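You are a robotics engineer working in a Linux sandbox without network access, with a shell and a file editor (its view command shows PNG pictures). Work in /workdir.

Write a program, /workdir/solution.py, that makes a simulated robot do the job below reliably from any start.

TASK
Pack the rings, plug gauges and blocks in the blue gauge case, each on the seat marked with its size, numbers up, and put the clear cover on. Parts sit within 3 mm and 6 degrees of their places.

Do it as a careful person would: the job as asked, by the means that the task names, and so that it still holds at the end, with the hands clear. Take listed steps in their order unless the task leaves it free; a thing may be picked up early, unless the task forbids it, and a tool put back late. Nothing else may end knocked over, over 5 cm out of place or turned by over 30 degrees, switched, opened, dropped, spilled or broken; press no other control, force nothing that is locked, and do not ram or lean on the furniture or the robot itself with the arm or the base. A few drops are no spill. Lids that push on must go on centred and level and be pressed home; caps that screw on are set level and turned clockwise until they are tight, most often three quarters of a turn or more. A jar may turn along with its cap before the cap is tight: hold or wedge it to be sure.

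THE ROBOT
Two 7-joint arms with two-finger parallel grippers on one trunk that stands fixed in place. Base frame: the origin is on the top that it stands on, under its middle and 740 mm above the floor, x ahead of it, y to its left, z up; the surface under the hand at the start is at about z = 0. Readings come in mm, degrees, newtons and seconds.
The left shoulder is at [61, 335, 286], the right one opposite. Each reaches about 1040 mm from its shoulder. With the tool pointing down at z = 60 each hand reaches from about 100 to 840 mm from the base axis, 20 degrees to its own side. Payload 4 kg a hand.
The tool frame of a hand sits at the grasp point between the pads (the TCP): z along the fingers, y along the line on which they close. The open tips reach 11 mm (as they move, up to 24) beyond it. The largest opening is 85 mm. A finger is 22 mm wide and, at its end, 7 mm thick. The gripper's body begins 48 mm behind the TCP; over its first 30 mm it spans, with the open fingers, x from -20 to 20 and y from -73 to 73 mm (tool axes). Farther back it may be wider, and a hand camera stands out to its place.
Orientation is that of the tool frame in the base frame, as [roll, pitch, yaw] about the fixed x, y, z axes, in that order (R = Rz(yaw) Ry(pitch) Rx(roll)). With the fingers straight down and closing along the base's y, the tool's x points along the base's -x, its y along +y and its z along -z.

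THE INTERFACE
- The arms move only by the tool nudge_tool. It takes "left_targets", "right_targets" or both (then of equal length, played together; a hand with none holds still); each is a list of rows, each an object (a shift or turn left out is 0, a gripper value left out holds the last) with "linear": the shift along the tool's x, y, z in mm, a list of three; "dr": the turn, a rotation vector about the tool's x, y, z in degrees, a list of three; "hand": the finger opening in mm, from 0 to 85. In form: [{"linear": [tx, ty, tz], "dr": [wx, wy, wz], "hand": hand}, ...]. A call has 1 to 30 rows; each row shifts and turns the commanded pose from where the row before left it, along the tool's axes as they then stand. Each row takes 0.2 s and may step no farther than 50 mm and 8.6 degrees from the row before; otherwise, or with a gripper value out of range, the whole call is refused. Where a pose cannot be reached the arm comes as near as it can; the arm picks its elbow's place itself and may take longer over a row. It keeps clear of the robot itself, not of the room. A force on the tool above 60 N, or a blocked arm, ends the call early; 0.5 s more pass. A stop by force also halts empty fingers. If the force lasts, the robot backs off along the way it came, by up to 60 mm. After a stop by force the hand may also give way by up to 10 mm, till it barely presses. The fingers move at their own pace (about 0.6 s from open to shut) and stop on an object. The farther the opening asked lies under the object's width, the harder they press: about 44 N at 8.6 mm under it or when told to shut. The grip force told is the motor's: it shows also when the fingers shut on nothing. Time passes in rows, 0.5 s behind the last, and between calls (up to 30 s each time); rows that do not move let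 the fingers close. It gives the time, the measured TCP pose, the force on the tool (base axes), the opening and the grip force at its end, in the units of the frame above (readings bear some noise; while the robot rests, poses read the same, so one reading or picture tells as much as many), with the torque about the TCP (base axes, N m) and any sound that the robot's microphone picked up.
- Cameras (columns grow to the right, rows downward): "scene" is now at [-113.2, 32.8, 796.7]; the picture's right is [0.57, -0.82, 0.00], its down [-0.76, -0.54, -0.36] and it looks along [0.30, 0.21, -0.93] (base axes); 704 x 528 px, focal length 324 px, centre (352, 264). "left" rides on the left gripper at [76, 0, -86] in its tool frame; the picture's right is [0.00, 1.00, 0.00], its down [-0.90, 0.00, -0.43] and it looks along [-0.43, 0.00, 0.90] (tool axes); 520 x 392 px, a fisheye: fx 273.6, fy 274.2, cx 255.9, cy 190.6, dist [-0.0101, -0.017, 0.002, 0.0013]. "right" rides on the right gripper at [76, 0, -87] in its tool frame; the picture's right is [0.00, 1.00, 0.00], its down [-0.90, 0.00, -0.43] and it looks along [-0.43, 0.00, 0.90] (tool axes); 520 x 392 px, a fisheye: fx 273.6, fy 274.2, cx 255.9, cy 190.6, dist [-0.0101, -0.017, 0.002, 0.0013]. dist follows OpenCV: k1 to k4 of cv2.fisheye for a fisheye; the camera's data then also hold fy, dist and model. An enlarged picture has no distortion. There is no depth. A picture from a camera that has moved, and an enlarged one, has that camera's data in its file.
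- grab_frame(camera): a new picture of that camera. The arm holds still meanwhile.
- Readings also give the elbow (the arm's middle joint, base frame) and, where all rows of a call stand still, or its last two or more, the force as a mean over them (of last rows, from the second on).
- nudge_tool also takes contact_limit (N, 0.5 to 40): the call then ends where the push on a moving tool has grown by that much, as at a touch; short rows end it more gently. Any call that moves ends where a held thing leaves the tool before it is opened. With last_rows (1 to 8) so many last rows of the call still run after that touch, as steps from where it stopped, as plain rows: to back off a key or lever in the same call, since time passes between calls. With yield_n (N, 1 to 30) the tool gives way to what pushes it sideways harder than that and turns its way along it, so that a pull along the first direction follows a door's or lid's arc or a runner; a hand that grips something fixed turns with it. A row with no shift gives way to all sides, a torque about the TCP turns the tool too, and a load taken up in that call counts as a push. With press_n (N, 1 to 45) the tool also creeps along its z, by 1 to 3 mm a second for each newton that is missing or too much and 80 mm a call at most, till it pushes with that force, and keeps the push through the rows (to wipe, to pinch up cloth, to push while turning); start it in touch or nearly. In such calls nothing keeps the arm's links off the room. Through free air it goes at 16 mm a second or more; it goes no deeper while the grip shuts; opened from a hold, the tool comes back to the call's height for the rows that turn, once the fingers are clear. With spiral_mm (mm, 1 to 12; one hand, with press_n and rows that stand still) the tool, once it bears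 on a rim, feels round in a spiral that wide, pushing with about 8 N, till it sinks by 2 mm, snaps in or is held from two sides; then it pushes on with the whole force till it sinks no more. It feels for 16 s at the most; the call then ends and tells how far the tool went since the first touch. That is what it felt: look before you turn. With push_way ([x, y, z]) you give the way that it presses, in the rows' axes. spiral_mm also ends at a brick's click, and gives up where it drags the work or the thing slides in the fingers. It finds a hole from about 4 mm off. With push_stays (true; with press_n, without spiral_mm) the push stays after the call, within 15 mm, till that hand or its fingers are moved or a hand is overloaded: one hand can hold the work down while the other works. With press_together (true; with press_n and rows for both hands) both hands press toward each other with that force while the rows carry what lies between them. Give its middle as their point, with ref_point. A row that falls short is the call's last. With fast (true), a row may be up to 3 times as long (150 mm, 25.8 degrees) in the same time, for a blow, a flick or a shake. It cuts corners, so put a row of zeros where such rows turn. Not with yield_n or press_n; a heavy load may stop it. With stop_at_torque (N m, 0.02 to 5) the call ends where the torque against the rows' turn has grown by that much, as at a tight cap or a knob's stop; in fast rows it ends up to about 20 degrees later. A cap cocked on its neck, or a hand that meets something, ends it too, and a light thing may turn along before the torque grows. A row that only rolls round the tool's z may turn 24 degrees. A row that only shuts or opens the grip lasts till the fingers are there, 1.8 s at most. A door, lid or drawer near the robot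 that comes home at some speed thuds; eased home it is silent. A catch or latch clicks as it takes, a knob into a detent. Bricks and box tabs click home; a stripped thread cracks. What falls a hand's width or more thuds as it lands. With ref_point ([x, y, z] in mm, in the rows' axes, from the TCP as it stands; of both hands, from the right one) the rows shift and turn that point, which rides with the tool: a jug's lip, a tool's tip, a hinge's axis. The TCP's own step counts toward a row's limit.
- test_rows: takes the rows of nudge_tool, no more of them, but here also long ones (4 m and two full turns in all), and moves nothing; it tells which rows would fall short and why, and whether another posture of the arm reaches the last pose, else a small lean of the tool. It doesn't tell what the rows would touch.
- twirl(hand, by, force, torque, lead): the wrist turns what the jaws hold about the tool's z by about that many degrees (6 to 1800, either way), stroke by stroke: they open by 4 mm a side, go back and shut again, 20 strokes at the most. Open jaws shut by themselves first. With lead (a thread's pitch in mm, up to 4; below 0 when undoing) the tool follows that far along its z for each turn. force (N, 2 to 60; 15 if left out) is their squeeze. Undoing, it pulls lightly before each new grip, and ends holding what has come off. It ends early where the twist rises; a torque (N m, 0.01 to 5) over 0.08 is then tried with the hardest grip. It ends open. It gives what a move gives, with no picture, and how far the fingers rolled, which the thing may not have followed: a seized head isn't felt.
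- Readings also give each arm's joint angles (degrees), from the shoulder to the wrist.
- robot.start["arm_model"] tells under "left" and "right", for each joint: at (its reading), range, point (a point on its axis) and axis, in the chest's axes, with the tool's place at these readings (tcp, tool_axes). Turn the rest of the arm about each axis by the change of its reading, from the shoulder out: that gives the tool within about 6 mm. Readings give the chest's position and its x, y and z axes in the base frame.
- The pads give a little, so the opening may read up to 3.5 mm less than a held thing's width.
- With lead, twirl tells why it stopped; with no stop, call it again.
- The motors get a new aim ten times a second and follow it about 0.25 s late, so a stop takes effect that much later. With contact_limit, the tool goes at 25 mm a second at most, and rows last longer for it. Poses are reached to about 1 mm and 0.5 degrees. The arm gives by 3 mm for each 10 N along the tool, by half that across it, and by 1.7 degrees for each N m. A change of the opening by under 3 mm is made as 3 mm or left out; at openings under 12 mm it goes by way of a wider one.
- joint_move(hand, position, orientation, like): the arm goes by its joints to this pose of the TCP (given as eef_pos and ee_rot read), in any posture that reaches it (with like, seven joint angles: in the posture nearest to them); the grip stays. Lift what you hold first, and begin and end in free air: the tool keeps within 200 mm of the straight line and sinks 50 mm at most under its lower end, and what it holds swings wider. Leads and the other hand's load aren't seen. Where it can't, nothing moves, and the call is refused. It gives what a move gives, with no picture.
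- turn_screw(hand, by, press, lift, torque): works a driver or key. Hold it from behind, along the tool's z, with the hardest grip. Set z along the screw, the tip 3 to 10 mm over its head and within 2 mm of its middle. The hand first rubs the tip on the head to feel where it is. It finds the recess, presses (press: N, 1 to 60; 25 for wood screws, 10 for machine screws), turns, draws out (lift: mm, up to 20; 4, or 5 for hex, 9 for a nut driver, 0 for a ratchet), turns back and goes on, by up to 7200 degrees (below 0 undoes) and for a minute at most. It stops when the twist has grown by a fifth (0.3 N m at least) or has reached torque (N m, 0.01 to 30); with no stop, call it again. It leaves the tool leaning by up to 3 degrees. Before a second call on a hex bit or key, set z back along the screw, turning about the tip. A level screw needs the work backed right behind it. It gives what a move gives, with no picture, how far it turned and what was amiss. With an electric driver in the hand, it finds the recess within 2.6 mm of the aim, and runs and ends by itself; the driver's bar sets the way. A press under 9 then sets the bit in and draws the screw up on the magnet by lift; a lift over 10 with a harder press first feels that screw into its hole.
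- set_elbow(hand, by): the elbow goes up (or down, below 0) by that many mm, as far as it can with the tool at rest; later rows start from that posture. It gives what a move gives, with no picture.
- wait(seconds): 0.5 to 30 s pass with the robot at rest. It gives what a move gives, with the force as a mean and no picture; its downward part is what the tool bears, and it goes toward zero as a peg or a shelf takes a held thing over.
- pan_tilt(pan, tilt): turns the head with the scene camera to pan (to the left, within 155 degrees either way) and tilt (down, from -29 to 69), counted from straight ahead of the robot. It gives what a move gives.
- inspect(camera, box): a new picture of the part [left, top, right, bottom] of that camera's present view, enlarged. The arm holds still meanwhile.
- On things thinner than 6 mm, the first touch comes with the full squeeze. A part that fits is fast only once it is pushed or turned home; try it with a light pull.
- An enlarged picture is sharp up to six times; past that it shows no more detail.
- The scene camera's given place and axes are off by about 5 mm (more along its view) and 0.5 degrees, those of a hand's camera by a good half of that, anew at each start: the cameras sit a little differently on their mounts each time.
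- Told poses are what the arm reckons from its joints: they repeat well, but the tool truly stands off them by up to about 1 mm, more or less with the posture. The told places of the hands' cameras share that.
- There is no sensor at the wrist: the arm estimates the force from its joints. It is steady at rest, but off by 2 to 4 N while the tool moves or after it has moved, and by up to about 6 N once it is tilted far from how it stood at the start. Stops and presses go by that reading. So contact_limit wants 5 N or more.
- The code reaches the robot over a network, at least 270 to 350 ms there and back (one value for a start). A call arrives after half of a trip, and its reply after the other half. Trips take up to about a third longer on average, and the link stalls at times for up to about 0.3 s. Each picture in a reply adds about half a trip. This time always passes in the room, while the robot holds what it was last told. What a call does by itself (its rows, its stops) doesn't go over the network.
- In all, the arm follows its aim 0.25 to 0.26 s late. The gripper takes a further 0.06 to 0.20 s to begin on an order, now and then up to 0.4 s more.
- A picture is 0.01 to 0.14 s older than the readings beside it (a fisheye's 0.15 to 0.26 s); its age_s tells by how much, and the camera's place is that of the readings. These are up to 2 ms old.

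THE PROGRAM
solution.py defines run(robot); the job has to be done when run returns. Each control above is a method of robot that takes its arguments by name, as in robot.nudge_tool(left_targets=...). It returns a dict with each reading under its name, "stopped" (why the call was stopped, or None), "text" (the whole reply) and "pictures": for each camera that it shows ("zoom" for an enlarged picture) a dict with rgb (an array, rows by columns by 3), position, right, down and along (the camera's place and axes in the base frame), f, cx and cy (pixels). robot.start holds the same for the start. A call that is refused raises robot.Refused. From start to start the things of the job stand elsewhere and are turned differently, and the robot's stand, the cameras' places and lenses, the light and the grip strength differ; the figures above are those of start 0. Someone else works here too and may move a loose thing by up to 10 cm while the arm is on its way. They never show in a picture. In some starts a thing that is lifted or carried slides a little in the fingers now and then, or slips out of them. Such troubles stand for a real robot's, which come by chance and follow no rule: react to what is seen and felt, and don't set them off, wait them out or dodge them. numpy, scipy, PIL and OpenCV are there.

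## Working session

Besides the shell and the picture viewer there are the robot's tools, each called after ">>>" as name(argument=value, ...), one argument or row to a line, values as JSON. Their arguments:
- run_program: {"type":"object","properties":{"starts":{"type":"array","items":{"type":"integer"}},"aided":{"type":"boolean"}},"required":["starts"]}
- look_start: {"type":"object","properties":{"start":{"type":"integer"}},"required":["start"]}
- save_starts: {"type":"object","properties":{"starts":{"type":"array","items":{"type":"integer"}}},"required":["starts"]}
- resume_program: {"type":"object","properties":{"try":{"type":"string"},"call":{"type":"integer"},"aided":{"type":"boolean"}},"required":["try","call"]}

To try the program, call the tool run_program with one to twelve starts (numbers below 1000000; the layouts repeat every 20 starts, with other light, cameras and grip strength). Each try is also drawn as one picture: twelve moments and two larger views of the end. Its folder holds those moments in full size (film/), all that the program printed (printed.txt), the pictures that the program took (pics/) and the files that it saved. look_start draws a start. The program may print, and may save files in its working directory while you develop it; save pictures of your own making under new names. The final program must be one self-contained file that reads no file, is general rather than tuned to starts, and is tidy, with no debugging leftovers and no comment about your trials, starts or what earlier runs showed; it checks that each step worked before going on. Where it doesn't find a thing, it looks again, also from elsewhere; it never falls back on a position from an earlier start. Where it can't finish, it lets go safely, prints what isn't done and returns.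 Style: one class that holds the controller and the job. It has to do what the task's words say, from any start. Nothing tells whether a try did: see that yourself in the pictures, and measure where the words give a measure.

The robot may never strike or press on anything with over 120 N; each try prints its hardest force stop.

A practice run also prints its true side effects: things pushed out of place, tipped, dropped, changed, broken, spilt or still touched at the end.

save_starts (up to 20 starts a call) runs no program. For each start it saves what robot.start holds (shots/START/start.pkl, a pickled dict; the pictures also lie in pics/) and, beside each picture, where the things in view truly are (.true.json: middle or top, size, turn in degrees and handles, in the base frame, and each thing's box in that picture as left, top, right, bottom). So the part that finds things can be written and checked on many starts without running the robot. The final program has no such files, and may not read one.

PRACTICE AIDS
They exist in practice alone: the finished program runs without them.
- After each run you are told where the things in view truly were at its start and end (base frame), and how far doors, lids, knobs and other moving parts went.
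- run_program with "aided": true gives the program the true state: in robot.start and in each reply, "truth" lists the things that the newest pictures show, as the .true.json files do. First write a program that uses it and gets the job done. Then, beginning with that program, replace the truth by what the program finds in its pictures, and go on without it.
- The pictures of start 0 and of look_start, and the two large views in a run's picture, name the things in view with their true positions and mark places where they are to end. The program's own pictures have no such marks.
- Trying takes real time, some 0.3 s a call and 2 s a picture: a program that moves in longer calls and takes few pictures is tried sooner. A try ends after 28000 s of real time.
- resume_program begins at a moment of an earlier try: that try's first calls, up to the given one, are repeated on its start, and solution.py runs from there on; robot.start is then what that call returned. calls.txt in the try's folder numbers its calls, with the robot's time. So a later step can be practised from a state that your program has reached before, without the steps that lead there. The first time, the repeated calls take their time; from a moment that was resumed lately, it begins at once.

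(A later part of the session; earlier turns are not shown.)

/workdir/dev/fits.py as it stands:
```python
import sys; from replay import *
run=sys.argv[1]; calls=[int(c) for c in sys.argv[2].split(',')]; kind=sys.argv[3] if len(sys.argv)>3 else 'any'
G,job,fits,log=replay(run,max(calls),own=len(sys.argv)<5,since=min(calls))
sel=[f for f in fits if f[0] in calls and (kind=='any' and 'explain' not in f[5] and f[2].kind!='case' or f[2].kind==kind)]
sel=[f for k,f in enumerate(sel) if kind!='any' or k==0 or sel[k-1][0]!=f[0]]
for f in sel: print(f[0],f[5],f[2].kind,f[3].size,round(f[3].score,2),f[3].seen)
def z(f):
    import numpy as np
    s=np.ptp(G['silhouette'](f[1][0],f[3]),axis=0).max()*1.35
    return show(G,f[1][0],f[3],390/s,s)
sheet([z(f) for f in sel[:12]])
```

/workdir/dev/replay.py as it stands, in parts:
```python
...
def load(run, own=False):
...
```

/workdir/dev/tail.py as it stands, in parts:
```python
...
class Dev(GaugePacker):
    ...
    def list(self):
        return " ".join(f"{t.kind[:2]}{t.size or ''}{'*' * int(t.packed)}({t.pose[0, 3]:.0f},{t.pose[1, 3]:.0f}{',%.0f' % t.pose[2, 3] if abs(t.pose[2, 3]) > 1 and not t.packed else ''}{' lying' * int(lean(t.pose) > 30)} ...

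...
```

```bash
cd /workdir; cat runs/012_start2/dev.txt | cut -c1-190
```

```text
[9 11s] survey ca(330,211) st(230,-54) bl40(149,-138) bl55(128,123) ri20(539,-179) ri25(403,23) ri30(315,4) pl(361,-156) pl20(309,-278) pl(127,35) co(369,526) pl(492,-38)
[9 11s] == block 55 [128. 123.   0.]
[21 37s] calibrated right [1.5, 2.4, 4.6] r[-0.1, -0.0, -0.0] case [333.8, 200.0, 0.0] r[0.0, 0.0, 90.3] [12, 14, 17, 20]
[28 45s] lined up block 55 right tilt 0 cost 0.3 direct True [127.8 112.3   0. ] TRUE-EST [1.2, 0.7, 0.0] tilt 0 (est 0.0) dyaw -0.0 [ 62.  29. -29.  97.  16.  58. -76.]
[30 49s]   fit take block s0.97 n90 labels 0 moved [-0.3, -0.3, -0.0] r[0.0, 0.0, 0.4]
[34 54s]   held s0.97 n30 w20.0 d [-0.1 -0.2 -0. ] [-0.  0.  0.] TRUE-EST [2.0, -0.6, -0.0] tilt 0 (est 0.0) dyaw 0.6
[37 60s]   stopped: stopped in row 13 (right hand): the held thing left the tool; the commanded pose is now the measured one
[37 60s] SETBACK the block slipped out of the fingers
[40 63s] recovered ca(334,200) st(229,-65) bl40(146,-148) ri20(539,-179) ri25(400,9) ri30(312,-8) pl(358,-168) pl(305,-291) pl(126,25) co(369,526) pl(488,-52) pl(305,-293) bl55(301,234,36)
[40 63s] == block 40 [ 146. -148.    0.]
[47 69s] lined up block 40 right tilt 15 cost 1.2 direct True [ 146.1 -147.8    0. ] TRUE-EST [0.9, -0.2, 0.0] tilt 0 (est 0.0) dyaw -0.8 [ 33.  20. -50. 120.  18.  64.  -6.]
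[49 73s]   fit take block s0.98 n90 labels 0 moved [0.2, -0.1, -0.0] r[-0.0, 0.0, 0.0]
[53 78s]   held s0.96 n24 w20.0 d [0.4 0.  0. ] [-0. -0.  0.] TRUE-EST [0.6, -0.3, 0.1] tilt 0 (est 0.0) dyaw 0.2
[54 81s]   stopped: stopped in row 5 (right hand): the held thing left the tool; the commanded pose is now the measured one
[54 81s] SETBACK the block slipped out of the fingers
[57 84s] recovered ca(334,200) st(229,-65) ri20(535,-192) ri25(400,9) ri30(312,-8) pl(357,-167) pl(305,-291) pl(126,25) co(369,526) pl(488,-52) pl(305,-293) bl55(301,234,36) pl(295,-271) bl4
[57 84s] == block 40 [ 138. -121.    0.]
[64 87s] lined up block 40 right tilt 15 cost 1.3 direct True [ 138.2 -121.1    0. ] TRUE-EST [0.8, 0.1, 0.0] tilt 0 (est 0.0) dyaw 0.4 [ 38.  23. -49. 116.  19.  65. -11.]
[66 91s]   fit take block s0.95 n90 labels 0 moved [0.3, 0.2, -0.0] r[-0.0, 0.0, 0.1]
[70 97s]   held s1.00 n50 w40.0 d [ 0.3  0.  -0. ] [ 0. -0. -0.] TRUE-EST [0.3, 0.0, 0.1] tilt 0 (est 0.0) dyaw 0.4
[74 103s]   held s1.00 n52 w40.0 d [-0.3 -0.   0. ] [ 0.  0. -0.] TRUE-EST [1.1, -0.0, 0.3] tilt 0 (est 0.1) dyaw -0.5
[74 103s]   fit insert case s1.00 n65 labels 5 moved [-0.0, 0.6, -0.1] r[-0.0, 0.0, -0.1]
[76 107s]   inserted; foot-seat [0.3 0.2 0.1] seat shift [-0.7 -0.  -0.1] F [-1.2, -0.3, 1.9]
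[79 110s]   fit pack block s1.00 n90 labels 0 moved [-0.1, -0.2, -0.1] r[-0.0, -0.0, 0.2]
[79 110s]   done True TRUE-EST [1.6, 0.1, 0.1] tilt 0 (est 0.0) dyaw -0.2
[79 110s] == block 55 [301. 234.  36.]
[86 116s] lined up block 55 right tilt 0 cost 0.0 direct True [301.2 233.9  36. ] TRUE-EST [0.8, 0.1, 0.0] tilt 0 (est 0.0) dyaw 0.1 [ 53.  50. -36.  52.  27.  84.   3.]
[88 120s]   fit take block s0.92 n90 labels 0 moved [-0.4, -0.2, 0.0] r[0.0, -0.0, 0.2]
[92 126s]   held s0.95 n31 w20.0 d [ 0.3 -0.7 -0. ] [ 0. -0.  0.] TRUE-EST [1.0, 0.3, 0.0] tilt 0 (est 0.0) dyaw -0.1
[96 129s]   held s0.81 n33 w20.0 d [-0.  -0.9  0. ] [-0. -0.  0.] TRUE-EST [1.9, -0.6, 0.3] tilt 0 (est 0.1) dyaw -0.1
[96 129s]   fit insert case s1.00 n62 labels 3 moved [0.4, 0.3, 0.5] r[-0.0, -0.0, -0.1]
[98 134s]   inserted; foot-seat [-0.1  0.4 -0.6] seat shift [-0.2  0.4  0.5] F [-1.5, -0.4, -0.1]
[101 136s]   fit pack block s0.99 n90 labels 0 moved [0.1, -0.3, -0.0] r[-0.0, 0.0, 0.1]
[101 136s]   done True TRUE-EST [0.7, 0.7, -0.5] tilt 0 (est 0.0) dyaw -0.2
[101 136s] == plug None [ 295. -271.    0.]
[112 160s] calibrated left [-1.7, 1.6, 5.7] r[0.1, -0.4, -0.2] case [335.1, 200.1, 0.0] r[0.0, 0.0, 90.0] [12, 14, 17, 20]
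[117 169s] SETBACK the plug is no longer where it was
[119 171s] recovered ca(335,200) st(229,-66) ri20(533,-193) ri25(400,10) ri30(312,-8) pl(357,-167) pl20(305,-289) pl(126,25) co(369,526) pl(489,-52) ri20(395,635)
[119 171s] == plug None [126.  25.   0.]
[125 176s]   read 14
[127 176s] lined up plug 14 left tilt 15 cost 1.9 direct True [127.7  25.4   0. ] TRUE-EST [-0.7, -0.4, 0.0] tilt 0 (est 0.0) [ 33.  22. -38. 107.   2.  63. -55.]
[129 182s]   fit take plug s0.93 n67 labels 0 moved [0.2, 0.1, -0.0] r[-0.0, -0.0, 0.0]
[133 187s]   held s0.24 n6 w16.7 d [0.2 0.5 0. ] [ 0. -0. -0.] TRUE-EST [-0.2, 0.4, 0.0] tilt 0 (est 0.0)
[137 192s]   held s0.24 n6 w16.7 d [0.  0.4 0. ] [ 0.  0. -0.] TRUE-EST [-0.6, 0.1, 0.5] tilt 0 (est 0.1)
[137 192s]   held s0.24 n6 w16.7 d [0.  0.3 0. ] [ 0. -0. -0.] TRUE-EST [-0.6, 0.0, 0.5] tilt 0 (est 0.1)
[137 192s]   fit insert case s1.00 n66 labels 6 moved [-0.3, 0.7, -0.0] r[0.0, 0.0, 0.0]
[139 197s]   inserted; foot-seat [ 0.5 -0.4  0. ] seat shift [-0.7 -0.3 -0. ] F [2.5, -0.6, 1.1]
[142 200s]   fit pack plug s0.98 n66 labels 0 moved [-0.5, -0.1, -0.3] r[-0.0, -0.0, 0.5]
[142 200s]   done True TRUE-EST [0.6, 0.1, 0.0] tilt 0 (est 0.0)
[142 200s] == plug None [123.  27.   0.]
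[147 205s] SETBACK the plug is no longer where it was
[149 207s] recovered ca(335,200) st(230,-65) ri20(533,-193) ri25(400,10) ri30(312,-8) pl(357,-167) pl20(305,-289) co(369,526) pl(489,-52) ri20(395,635)
[149 207s] == plug None [489. -52.   0.]
[155 212s]   read 12
[157 212s] lined up plug 12 left tilt 0 cost 0.3 direct True [488.7 -51.1   0. ] TRUE-EST [-0.7, 0.1, 0.0] tilt 0 (est 0.0) [ 36.  41. -12.  66.   8.  74. -94.]
[159 216s]   fit take plug s0.73 n68 labels 0 moved [-0.7, -0.0, -0.0] r[0.0, -0.0, -0.0]
[163 222s]   held s0.20 n5 w16.7 d [0.2 0.2 0. ] [ 0. -0. -0.] TRUE-EST [-0.4, -1.3, 0.0] tilt 0 (est 0.0)
[167 228s]   held s0.20 n5 w16.7 d [-0.2  0.1 -0. ] [ 0.  0. -0.] TRUE-EST [0.1, -1.2, 0.0] tilt 0 (est 0.2)
[167 228s]   held s0.20 n5 w16.7 d [-0.   0.1 -0.2] [ 0. -0. -0.] TRUE-EST [0.2, -1.4, -0.2] tilt 0 (est 0.2)
[167 228s]   fit insert case s0.99 n66 labels 5 moved [-0.1, 0.3, 0.3] r[-0.0, -0.0, 0.0]
[169 232s]   inserted; foot-seat [ 0.3  0.8 -0.1] seat shift [-0.3 -0.1  0.3] F [-0.2, 0.3, 5.5]
[172 235s]   fit pack plug s1.00 n68 labels 0 moved [-0.2, 0.5, -0.2] r[-0.0, -0.0, -0.1]
[172 235s]   done True TRUE-EST [0.2, -0.1, -0.3] tilt 0 (est 0.0)
[172 235s] == plug None [ 357. -167.    0.]
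[178 241s]   read 17
[180 241s] lined up plug 17 left tilt 15 cost 0.9 direct True [ 357.3 -167.3    0. ] TRUE-EST [0.7, 0.3, 0.0] tilt 0 (est 0.0) [ 40.  52. -23.  50.   4.  87. -68.]
[182 246s]   fit take plug s0.83 n67 labels 0 moved [-1.0, -0.1, -0.0] r[0.0, -0.0, 0.0]
[186 251s]   held s0.24 n6 w16.7 d [0.3 0.1 0. ] [ 0. -0. -0.] TRUE-EST [-0.5, -0.6, 0.1] tilt 0 (est 0.0)
[190 258s]   held s0.16 n4 w16.7 d [-0.4 -0.1 -0. ] [-0.  0.  0.] TRUE-EST [0.1, 0.0, -0.2] tilt 0 (est 0.1)
[190 258s]   held s0.16 n4 w16.7 d [-0.  -0.1 -0.3] [-0. -0.  0.] TRUE-EST [-0.1, 0.4, -0.4] tilt 0 (est 0.1)
[190 258s]   fit insert case s1.00 n53 labels 4 moved [0.0, 1.0, 0.0] r[0.0, 0.0, -0.0]
[192 262s]   inserted; foot-seat [ 1.1 -0.2  0.3] seat shift [-1.  0.  0.] F [-0.4, -3.4, 5.0]
[195 266s]   fit pack plug s0.97 n66 labels 0 moved [-0.3, -0.9, -0.2] r[-0.0, -0.0, 0.4]
[195 266s]   done True TRUE-EST [0.9, -0.2, -0.0] tilt 0 (est 0.0)
[195 266s] == plug 20 [ 305. -289.    0.]
[201 272s]   read None
[203 272s] lined up plug 20 left tilt 15 cost 2.7 direct True [ 295.3 -291.     0. ] TRUE-EST [9.7, 2.0, 0.0] tilt 0 (est 0.0) [ 65.  60. -50.  42.  56.  94.  76.]
[205 277s]   fit take plug s0.16 n66 labels 0 moved [-0.8, -0.1, -0.0] r[0.0, -0.0, -0.0]
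[205 277s] SETBACK the plug has moved
[208 281s] recovered ca(335,200) st(231,-64) ri20(534,-193) ri25(401,9) ri30(314,-8) pl(296,-291) co(369,526) ri20(395,635) pl20(310,-288)
[208 281s] Traceback (most recent call last):
  File "solution.py", line 1441, in run
    self.pack(thing)
    ~~~~~~~~~^^^^^^^
  File "solution.py", line 1547, in pack
    super().pack(thing)
    ~~~~~~~~~~~~^^^^^^^
  File "solution.py", line 1392, in pack
    seat = self.carry(self.seat_of(self.load.thing)) if self.take(thing) else None
                                                        ~~~~~~~~~^^^^^^^
  File "solution.py", line 1306, in take
    raise RuntimeError(f"the {thing.kind} has moved")
RuntimeError: the plug has moved

During handling of the above exception, another exception occurred:

Traceback (most recent call last):
  File "solution.py", line 1578, in run
    job.run()
    ~~~~~~~^^
  File "solution.py", line 1446, in run
    self.recover()
    ~~~~~~~~~~~~^^
  File "solution.py", line 1556, in recover
    if self.count >= 5: raise ValueError("too many setbacks")
                        ^^^^^^^^^^^^^^^^^^^^^^^^^^^^^^^^^^^^^
ValueError: too many setbacks

[208 281s] end; real 536s cpu 30s
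```

View /workdir/runs/012_start2/film.png

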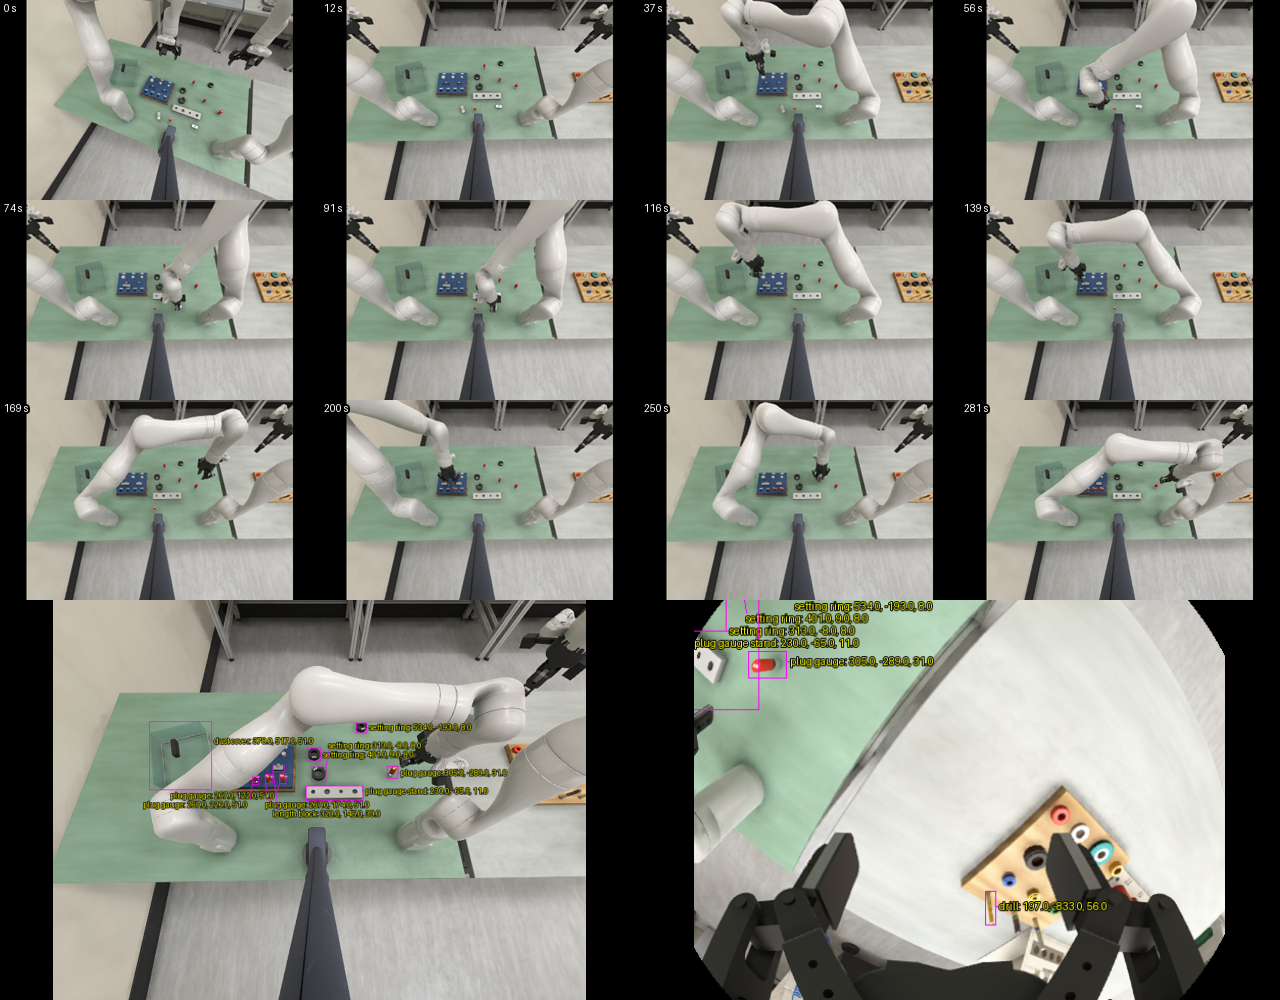

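```bash
cd /workdir; python3 - <<'E'
import pickle,numpy as np
log=pickle.load(open('runs/012_start2/log.pkl','rb'))
for i in list(range(31,41))+list(range(50,58)):
    n,a,r=log[i]
    if isinstance(r,str): print(i,n,r); continue
    rows=a.get('right_targets') or []
    print(i,n,len(rows),{k:v for k,v in a.items() if 'targets' not in k}, set(x.get('hand') for x in rows), r.get('clock'),r.get('right_eef_pos'),r.get('right_grip_width'),r.get('right_finger_force'),r.get('right_wrist_force'))
    if i in (37,54): print(r['text'][:900]); print([ (np.round(x['linear']).tolist(),np.round(x['dr']).tolist()) for x in rows])
    if r.get('truth') and n!='test_rows': print('    ',[(t['centre'],t['tilt'],t['yaw']) for t in r['truth'] if 'block' in t['name']])
E
ls runs/012_start2/pics | head -60 | tr '\n' ' '
```

```text
31 nudge_tool 2 {} {None} 50.3 [127.1, 112.1, 69.4] 38.3 0.0 [-0.5, 0.1, 0.8]
     [([147.0, -148.0, 10.0], 0, -94.0), ([129.0, 113.0, 10.0], 0, 19.0)]
32 nudge_tool 8 {'contact_limit': 9} {None} 52.7 [126.9, 112.4, 32.7] 38.3 0.2 [-0.7, -0.5, 0.6]
     [([147.0, -148.0, 10.0], 0, -94.0), ([129.0, 113.0, 10.0], 0, 19.0)]
33 nudge_tool 1 {} {0.0} 54.1 [127.0, 112.0, 33.0] 20.0 40.7 [-0.3, -0.8, 1.1]
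     [([147.0, -148.0, 10.0], 0, -94.0), ([130.0, 112.0, 10.0], 0, 20.0)]
34 grab_frame 0 {'camera': 'right'} set() None None None None None
     [([147.0, -148.0, 10.0], 0, -94.0), ([130.0, 112.0, 10.0], 0, 20.0)]
35 nudge_tool 5 {} {None} 56.4 [127.6, 111.7, 103.5] 20.0 40.8 [0.2, 0.1, -1.2]
     [([147.0, -148.0, 10.0], 0, -94.0), ([130.0, 112.0, 81.0], 0, 20.0)]
36 test_rows 7 {} {None} None None None None None
37 nudge_tool 13 {} {None} 60.2 [317.9, 242.8, 142.3] 0.0 32.8 [-1.5, -0.7, 0.3]
clock: 60.2
left_eef_pos: [400.0, 579.8, 319.9]
left_ee_rot: [180.0, 0.3, -40.0]
left_wrist_force: [0.3, -1.1, 0.1]
left_moment: [0.04, 0.18, -0.07]
left_grip_width: 85.1
left_finger_force: 0.1
left_joint angles: [-33.6, 15.6, 3.6, 85.7, -0.7, 78.8, 77.3]
left_elbow: [151.9, 397.0, 691.0]
right_eef_pos: [317.9, 242.8, 142.3]
right_ee_rot: [-180.0, -0.1, 90.3]
right_wrist_force: [-1.5, -0.7, 0.3]
right_moment: [0.17, -0.23, -0.01]
right_grip_width: 0.0
right_finger_force: 32.8
right_joint angles: [50.2, 57.4, -41.1, 55.5, 34.6, 77.4, 6.4]
right_elbow: [291.0, -64.1, 515.9]
right joints allow a turn about the tool's z of: [210.0, -180.0]
chest position: [-0.2, -0.1, 285.6]
chest axes: [[1.0, 0.0, 0.0], [0.0, 1.0, 0.0], [0.0, 0.0, 1.0]]
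head pan, tilt: [0.0, 68.8]
stopped in row 13 (right hand): the held thing left the tool; the commanded pose is now the measured one
[([0.0, 0.0, -6.0], [0.0, -0.0, 0.0]), ([-0.0, 0.0, 0.0], [0.0, -0.0, 0.0]), ([24.0, -9.0, -1.0], [-0.0, -0.0, -6.0]), ([25.0, -6.0, -1.0], [-0.0, -0.0, -6.0]), ([25.0, -2.0, -4.0], [-0.0, -0.0, -7.0]), ([25.0, 1.0, -4.0], [-0.0, -0.0, -7.0]), ([23.0, 5.0, -4.0], [0.0, -0.0, -7.0]), ([22.0, 8.0, -4.0], [0.0, -0.0, -7.0]), ([19.0, 10.0, -4.0], [0.0, 0.0, -8.0]), ([18.0, 13.0, -4.0], [0.0, 0.0, -8.0]), ([14.0, 13.0, -4.0], [-0.0, 0.0, -8.0]), ([12.0, 15.0, -4.0], [-0.0, 0.0, -8.0]), ([0.0, -0.0, 0.0], [-0.0, -0.0, 0.0])]
     [([147.0, -148.0, 10.0], 0, -94.0), ([302.0, 234.0, 46.0], 0, 84.0)]
38 nudge_tool 1 {} {30.0} 61.6 [317.9, 242.7, 142.1] 30.1 0.0 [-1.5, -0.8, 0.1]
     [([147.0, -148.0, 10.0], 0, -94.0), ([302.0, 234.0, 46.0], 0, 84.0)]
39 nudge_tool 3 {} {None} 63.0 [318.0, 242.6, 190.0] 30.1 0.1 [-0.8, -0.2, 0.2]
     [([147.0, -148.0, 10.0], 0, -94.0), ([302.0, 234.0, 46.0], 0, 84.0)]
40 grab_frame 0 {'camera': 'right'} set() None None None None None
     [([147.0, -148.0, 10.0], 0, -94.0), ([302.0, 234.0, 46.0], 0, 84.0)]
50 nudge_tool 2 {} {None} 74.3 [147.4, -135.0, 70.7] 38.0 0.1 [-0.5, -0.3, 1.3]
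     [([147.0, -148.0, 10.0], 0, -94.0), ([302.0, 234.0, 46.0], 0, 84.0)]
51 nudge_tool 8 {'contact_limit': 9} {None} 76.7 [146.6, -144.2, 35.0] 38.0 0.1 [-0.9, -0.4, 0.5]
     [([147.0, -148.0, 10.0], 0, -94.0), ([302.0, 234.0, 46.0], 0, 84.0)]
52 nudge_tool 1 {} {0.0} 78.1 [146.6, -144.1, 35.2] 20.0 40.6 [-0.6, -0.4, 0.5]
     [([147.0, -148.0, 10.0], 0, -93.0), ([302.0, 234.0, 46.0], 0, 84.0)]
53 grab_frame 0 {'camera': 'right'} set() None None None None None
     [([147.0, -148.0, 10.0], 0, -93.0), ([302.0, 234.0, 46.0], 0, 84.0)]
54 nudge_tool 5 {} {None} 80.6 [148.0, -128.7, 103.2] 0.0 32.9 [0.4, -0.9, 0.7]
clock: 80.6
left_eef_pos: [400.0, 579.8, 319.9]
left_ee_rot: [180.0, 0.3, -40.0]
left_wrist_force: [0.3, -1.2, 0.0]
left_moment: [0.07, 0.17, -0.09]
left_grip_width: 85.1
left_finger_force: 0.0
left_joint angles: [-33.6, 15.6, 3.6, 85.7, -0.7, 78.8, 77.2]
left_elbow: [151.9, 397.0, 691.0]
right_eef_pos: [148.0, -128.7, 103.2]
right_ee_rot: [179.9, 15.1, 87.0]
right_wrist_force: [0.4, -0.9, 0.7]
right_moment: [0.11, 0.0, -0.14]
right_grip_width: 0.0
right_finger_force: 32.9
right_joint angles: [38.4, 27.8, -43.9, 130.1, 27.8, 48.5, -16.4]
right_elbow: [215.0, -215.9, 660.1]
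right joints allow a turn about the tool's z of: [240.0, -260.0]
chest position: [-0.2, -0.1, 285.6]
chest axes: [[1.0, 0.0, 0.0], [0.0, 1.0, 0.0], [0.0, 0.0, 1.0]]
head pan, tilt: [0.0, 68.8]
stopped in row 5 (right hand): the held thing left the tool; the commanded pose is now the measured one
[([-3.0, -0.0, -10.0], [0.0, 0.0, -0.0]), ([0.0, 0.0, -20.0], [0.0, 0.0, -0.0]), ([0.0, 0.0, -20.0], [0.0, 0.0, -0.0]), ([0.0, 0.0, -20.0], [0.0, 0.0, -0.0]), ([0.0, 0.0, 0.0], [0.0, 0.0, -0.0])]
     [([139.0, -121.0, 10.0], 0, 175.0), ([302.0, 234.0, 46.0], 0, 84.0)]
55 nudge_tool 1 {} {30.0} 82.0 [147.9, -128.8, 103.1] 30.1 0.1 [0.4, -1.0, 0.9]
     [([139.0, -121.0, 10.0], 0, 175.0), ([302.0, 234.0, 46.0], 0, 84.0)]
56 nudge_tool 5 {} {None} 83.8 [149.1, -106.2, 187.1] 30.1 0.1 [-0.1, -1.7, 0.3]
     [([139.0, -121.0, 10.0], 0, 175.0), ([302.0, 234.0, 46.0], 0, 84.0)]
57 grab_frame 0 {'camera': 'right'} set() None None None None None
     [([139.0, -121.0, 10.0], 0, 175.0), ([302.0, 234.0, 46.0], 0, 84.0)]
000_left.json 000_left.png 000_right.json 000_right.png 000_scene.json 000_scene.png 008_scene.json 008_scene.png 009_zoom.json 009_zoom.png 010_zoom.json 010_zoom.png 011_zoom.json 011_zoom.png 018_right.json 018_right.png 019_zoom.json 019_zoom.png 023_right.json 023_right.png 027_right.json 027_right.png 033_right.json 033_right.png 037_right.json 037_right.png 042_right.json 042_right.png 050_right.json 050_right.png 056_right.json 056_right.png 060_right.json 060_right.png 065_right.json 065_right.png 070_right.json 070_right.png 076_right.json 076_right.png 081_right.json 081_right.png 086_right.json 086_right.png 091_right.json 091_right.png 097_right.json 097_right.png 102_right.json 102_right.png 107_right.json 107_right.png 112_right.json 112_right.png 116_right.json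 116_right.png 122_right.json 122_right.png 129_left.json 129_left.png 
```

```bash
cd /workdir/dev; python3 fits.py 012_start2 34,53,70,133,200,201,205 any
```

```text
Trying again: the block slipped out of the fingers.
Trying again: the block slipped out of the fingers.
Trying again: the plug is no longer where it was.
Trying again: the plug is no longer where it was.
Trying again: the plug has moved.
end
34 held<held block 55 0.97 30
53 held<held block 40 0.96 24
70 held<held block 40 1.0 50
133 held<held plug 14 0.24 6
201 settle<<genexpr> plug None 0.21 67
205 settle<take plug 20 0.16 66
```

View /workdir/pics/a.png

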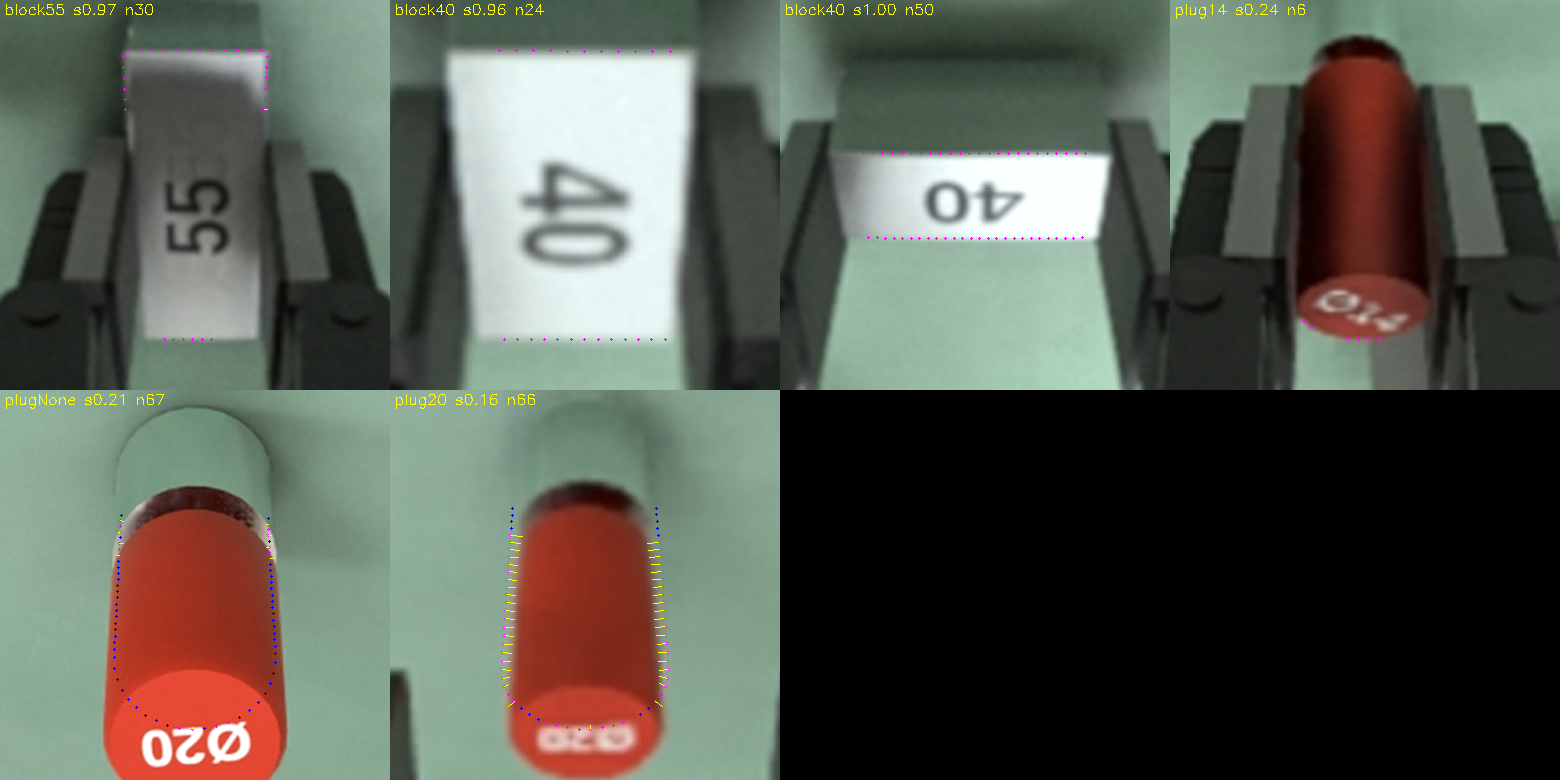

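```bash
cd /workdir; python3 - <<'E'
import pickle,numpy as np
log=pickle.load(open('runs/011_start2/log.pkl','rb'))
for i in list(range(28,58)):
    n,a,r=log[i]
    if isinstance(r,str): print(i,n,r); continue
    rows=a.get('right_targets') or []
    if n=='nudge_tool': print(i,n,len(rows),{k:v for k,v in a.items() if 'targets' not in k}, set(x.get('hand') for x in rows), r.get('clock'),r.get('right_eef_pos'),r.get('right_grip_width'),r.get('right_finger_force'),[(t['centre'],t['tilt'],t['yaw']) for t in r['truth'] if 'block' in t['name']])
E
cat runs/012_start2/printed.txt | head -20; sed -n 30,60p runs/012_start2/calls.txt | cut -c1-200
```

```text
29 nudge_tool 6 {} {38.0} 47.3 [128.0, 111.8, 77.5] 38.3 0.0 [([147.0, -148.0, 10.0], 0, -94.0), ([129.0, 113.0, 10.0], 0, 19.0)]
31 nudge_tool 2 {} {None} 49.1 [127.9, 112.4, 69.3] 38.3 0.0 [([147.0, -148.0, 10.0], 0, -94.0), ([129.0, 113.0, 10.0], 0, 19.0)]
32 nudge_tool 8 {'contact_limit': 9} {None} 51.5 [128.0, 112.5, 32.5] 38.3 0.1 [([147.0, -148.0, 10.0], 0, -94.0), ([129.0, 113.0, 10.0], 0, 19.0)]
33 nudge_tool 1 {} {0.0} 52.9 [128.2, 112.4, 32.7] 20.0 40.6 [([147.0, -148.0, 10.0], 0, -94.0), ([130.0, 112.0, 10.0], 0, 19.0)]
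35 nudge_tool 5 {} {None} 55.2 [127.7, 112.7, 102.8] 20.0 40.5 [([147.0, -148.0, 10.0], 0, -94.0), ([129.0, 113.0, 80.0], 0, 19.0)]
37 nudge_tool 13 {} {None} 58.9 [318.1, 245.3, 142.1] 20.0 40.8 [([147.0, -148.0, 10.0], 0, -94.0), ([319.0, 246.0, 119.0], 0, 90.0)]
39 nudge_tool 4 {} {None} 61.2 [319.1, 244.7, 76.3] 20.0 40.7 [([147.0, -148.0, 10.0], 0, -94.0), ([320.0, 245.0, 53.0], 1, 90.0)]
40 nudge_tool 5 {'contact_limit': 10} {None} 63.3 [319.0, 245.0, 67.2] 20.0 40.6 [([147.0, -148.0, 10.0], 0, -94.0), ([320.0, 246.0, 44.0], 1, 90.0)]
41 nudge_tool 5 {} {None} 65.2 [319.1, 244.6, 143.3] 20.0 40.7 [([147.0, -148.0, 10.0], 0, -94.0), ([319.0, 245.0, 120.0], 1, 90.0)]
43 nudge_tool 4 {} {None} 67.3 [319.6, 244.3, 76.3] 20.0 41.1 [([147.0, -148.0, 10.0], 0, -94.0), ([320.0, 245.0, 53.0], 1, 90.0)]
44 nudge_tool 5 {'contact_limit': 10} {None} 69.2 [319.6, 244.8, 62.0] 20.0 40.9 [([147.0, -148.0, 10.0], 0, -94.0), ([320.0, 245.0, 39.0], 0, 90.0)]
45 nudge_tool 1 {} {30.0} 70.4 [319.6, 244.9, 62.3] 30.4 0.1 [([147.0, -148.0, 10.0], 0, -94.0), ([320.0, 245.0, 39.0], 0, 90.0)]
46 nudge_tool 5 {} {None} 72.2 [319.6, 245.6, 142.5] 30.4 0.0 [([147.0, -148.0, 10.0], 0, -94.0), ([320.0, 245.0, 39.0], 0, 90.0)]
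51 nudge_tool 11 {} {38.0} 77.1 [148.5, -105.7, 180.9] 38.3 0.1 [([147.0, -148.0, 10.0], 0, -94.0), ([320.0, 245.0, 39.0], 0, 90.0)]
55 nudge_tool 6 {} {38.0} 80.8 [146.3, -131.4, 79.4] 38.3 0.1 [([147.0, -148.0, 10.0], 0, -94.0), ([320.0, 245.0, 39.0], 0, 90.0)]
57 nudge_tool 2 {} {None} 82.5 [146.0, -133.7, 72.1] 38.3 0.1 [([147.0, -148.0, 10.0], 0, -94.0), ([320.0, 245.0, 39.0], 0, 90.0)]
Trying again: the block slipped out of the fingers.
Trying again: the block slipped out of the fingers.
Trying again: the plug is no longer where it was.
Trying again: the plug is no longer where it was.
Trying again: the plug has moved.
      ~~~~~~~~~^^^^^^^
  File "solution.py", line 1306, in take
    raise RuntimeError(f"the {thing.kind} has moved")
RuntimeError: the plug has moved

During handling of the above exception, another exception occurred:

Traceback (most recent call last):
  File "solution.py", line 1578, in run
    job.run()
    ~~~~~~~^^
  File "solution.py", line 1446, in run
    self.recover()
    ~~~~~~~~~~~~^^
  File "solution.py", line 1556, in recover
30 48.9 s grab_frame
31 50.3 s nudge_tool
32 52.7 s nudge_tool
33 54.1 s nudge_tool
34 54.5 s grab_frame
35 56.4 s nudge_tool
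36 56.7 s test_rows
37 60.2 s nudge_tool
38 61.6 s nudge_tool
39 63.0 s nudge_tool
40 63.2 s grab_frame
41 65.0 s test_rows
42 65.3 s test_rows
43 65.6 s test_rows
44 68.6 s nudge_tool
45 69.0 s grab_frame
46 70.3 s test_rows
47 70.6 s test_rows
48 72.6 s nudge_tool
49 72.9 s grab_frame
50 74.3 s nudge_tool
51 76.7 s nudge_tool
52 78.1 s nudge_tool
53 78.5 s grab_frame
54 80.6 s nudge_tool
55 82.0 s nudge_tool
56 83.8 s nudge_tool
57 84.2 s grab_frame
58 85.5 s test_rows
59 85.8 s test_rows
60 86.1 s test_rows
```

```bash
cd /workdir/dev; cat t_sight.py; cat lib.py; ls /tmp/*.pkl 2>/dev/null
```

```text
"""collect views given to take_stock in a run (cache), then test the current sightings on them"""
import sys,os; from replay import *
import numpy as np
def cache(run):
    f=f'/tmp/views_{run}.pkl'
    if os.path.exists(f): return pickle.load(open(f,'rb'))
    os.chdir('/tmp'); G,r,log=load(run,True); out=[]; ts=G['GaugePacker'].take_stock
    import copy
    def take(self,view):
        v=copy.copy(view); v.tones={}; v.rgb=v.rgb.astype(np.float16)
        k=r.i
        tr=log[k][2].get('truth') if not isinstance(log[k][2],str) else None
        out.append((k,v,copy.deepcopy([t for t in self.things]),tr,bool(self.mounts))); ts(self,view)
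    G['GaugePacker'].take_stock=take
    try: G['Dev'](r).run()
    except End: pass
    pickle.dump(out,open(f,'wb')); return out
if __name__=='__main__':
    from lib import *
    import lib
    imgs=[]; n=0; good=[]
    for run in sys.argv[1].split(','):
      allv=cache(run); everything=[t for _,_,_,tr,_ in allv for t in truth_things(tr or [])]
      for k,v,things,tr,cal in allv[:int(sys.argv[2])]:
        v.rgb=v.rgb.astype(np.float32)
        g=GaugePacker.__new__(GaugePacker); g.things=things; g.mounts={'x':1} if cal else {}; g.unseen=np.zeros((0,3))
        found=[]; s0=lib.sightings
        def spy(*a): r=s0(*a); found.extend(r); return r
        lib.sightings=spy; g.take_stock(v); lib.sightings=s0
        for f in found:
            c=[t for t in everything if t.kind==f.kind and norm(t.pose[:3,3]-f.pose[:3,3])<20 and lean(f.pose)<5 and (f.kind not in('ring','block') or f.size==t.size)]
            if c: good.append((f.kind,f.score,f.seen)); continue
            print(run,k,f.kind,f.size,np.round(f.pose[:3,3]),f'lean {lean(f.pose):.0f} s{f.score:.2f} n{f.seen} px{pixel_size(v,f.pose[:3,3]):.1f}')
            s=max(60,np.ptp(silhouette(v,f),axis=0).max()*2); imgs.append(show(vars(lib),v,f,200/s,s))
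    for kind in PATCH_AREA:
        sc=[s for k,s,n in good if k==kind]
        if sc: print(kind,len(sc),np.round(np.percentile(sc,[0,10,25,50]),2))
    if imgs: sheet(imgs[:24],cols=8,size=200)
import glob,json,pickle,time,sys
src=''.join(open(f).read() for f in sorted(glob.glob('/workdir/src/p[1-5]_*.py')))
exec(compile(src,'lib','exec'))
KIND={'setting ring':'ring','plug gauge':'plug','length block':'block','dust cover':'cover','gauge case':'case','plug gauge stand':'stand'}
def truth_things(lst):
    out=[]
    for t in lst:
        k=KIND.get(t['name'])
        if not k: continue
        size={'ring':lambda:{45:20,50:25,56:30}.get(round(t['size'][0])),'block':lambda:round(max(t['size'])),'plug':lambda:20 if t['size'][0]>19 else None}.get(k,lambda:None)()
        out.append(Record(kind=k,size=size,pose=shift(t['centre'][0],t['centre'][1],t['foot_top_z'][0])@turn(z=t['yaw']),packed=False,doubt=2,setbacks=0))
    return out
def layout(n):
    seen=[]
    for c in ('scene','left','right'):
        for t in json.load(open(f'/workdir/shots/{n}/pics/000_{c}.true.json'))['things']:
            if not any(s['name']==t['name'] and s['centre']==t['centre'] for s in seen): seen.append(t)
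    return truth_things(seen)
def tool_of(r,h):
    p=shift(*r[h+'_eef_pos']); p[:3,:3]=Rotation.from_euler('xyz',r[h+'_ee_rot'],degrees=True).as_matrix(); return p
def pic(f): return list(pickle.load(open(f,'rb'))['pictures'].values())[0]
def draw(view,things,img=None):
    img=np.ascontiguousarray(np.clip(view.rgb,0,255).astype(np.uint8)) if img is None else img
    for t in things:
        px=project(view,apply(t.pose,outline_of(t.kind,t.size)))
        cv2.polylines(img,[cv2.convexHull(np.int32(np.clip(px,-2000,2000)*16))],True,(255,0,255),1,cv2.LINE_AA,4)
        if t.kind=='cover': cv2.polylines(img,[np.int32(np.clip(project(view,apply(t.pose,np.vstack([a+np.linspace(0,1,12)[:,None]*(b-a) for a,b in zip(rectangle(112.9,92.9,4.5),np.roll(rectangle(112.9,92.9,4.5),-1,0))]))),-2000,2000)*16)],True,(255,0,255),1,cv2.LINE_AA,4)
        cv2.putText(img,f'{t.kind[0]}{t.size or ""} {getattr(t,"score",0):.2f}',tuple(int(v) for v in np.clip(px.max(0),0,900)),0,0.4,(255,255,0),1)
    return img
def compare(found,truth):
    out=[]
    for f in found:
        c=[t for t in truth if t.kind==f.kind]
        t=min(c,key=lambda t:norm(t.pose[:2,3]-f.pose[:2,3])) if c else None
        d=f.pose[:3,3]-t.pose[:3,3] if t else np.full(3,999)
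        a=(heading(f.pose)-heading(t.pose)+90)%180-90 if t and f.kind not in('plug','ring') else 0
        bad=norm(d)>20 or (f.kind!='plug' and f.size!=t.size) or abs(a)>5 or lean(f.pose)>5
        out.append((bad,f'{f.kind}{f.size or ""} s{f.score:.2f} o{getattr(f,"overlap",0):.2f} n{f.seen} d{np.round(d[:2],1)} z{f.pose[2,3]:.0f} a{a:.1f}'+(f' BAD at {np.round(f.pose[:3,3])} lean {lean(f.pose):.0f}' if bad else ''),t))
    return out
/tmp/views_011.pkl
```

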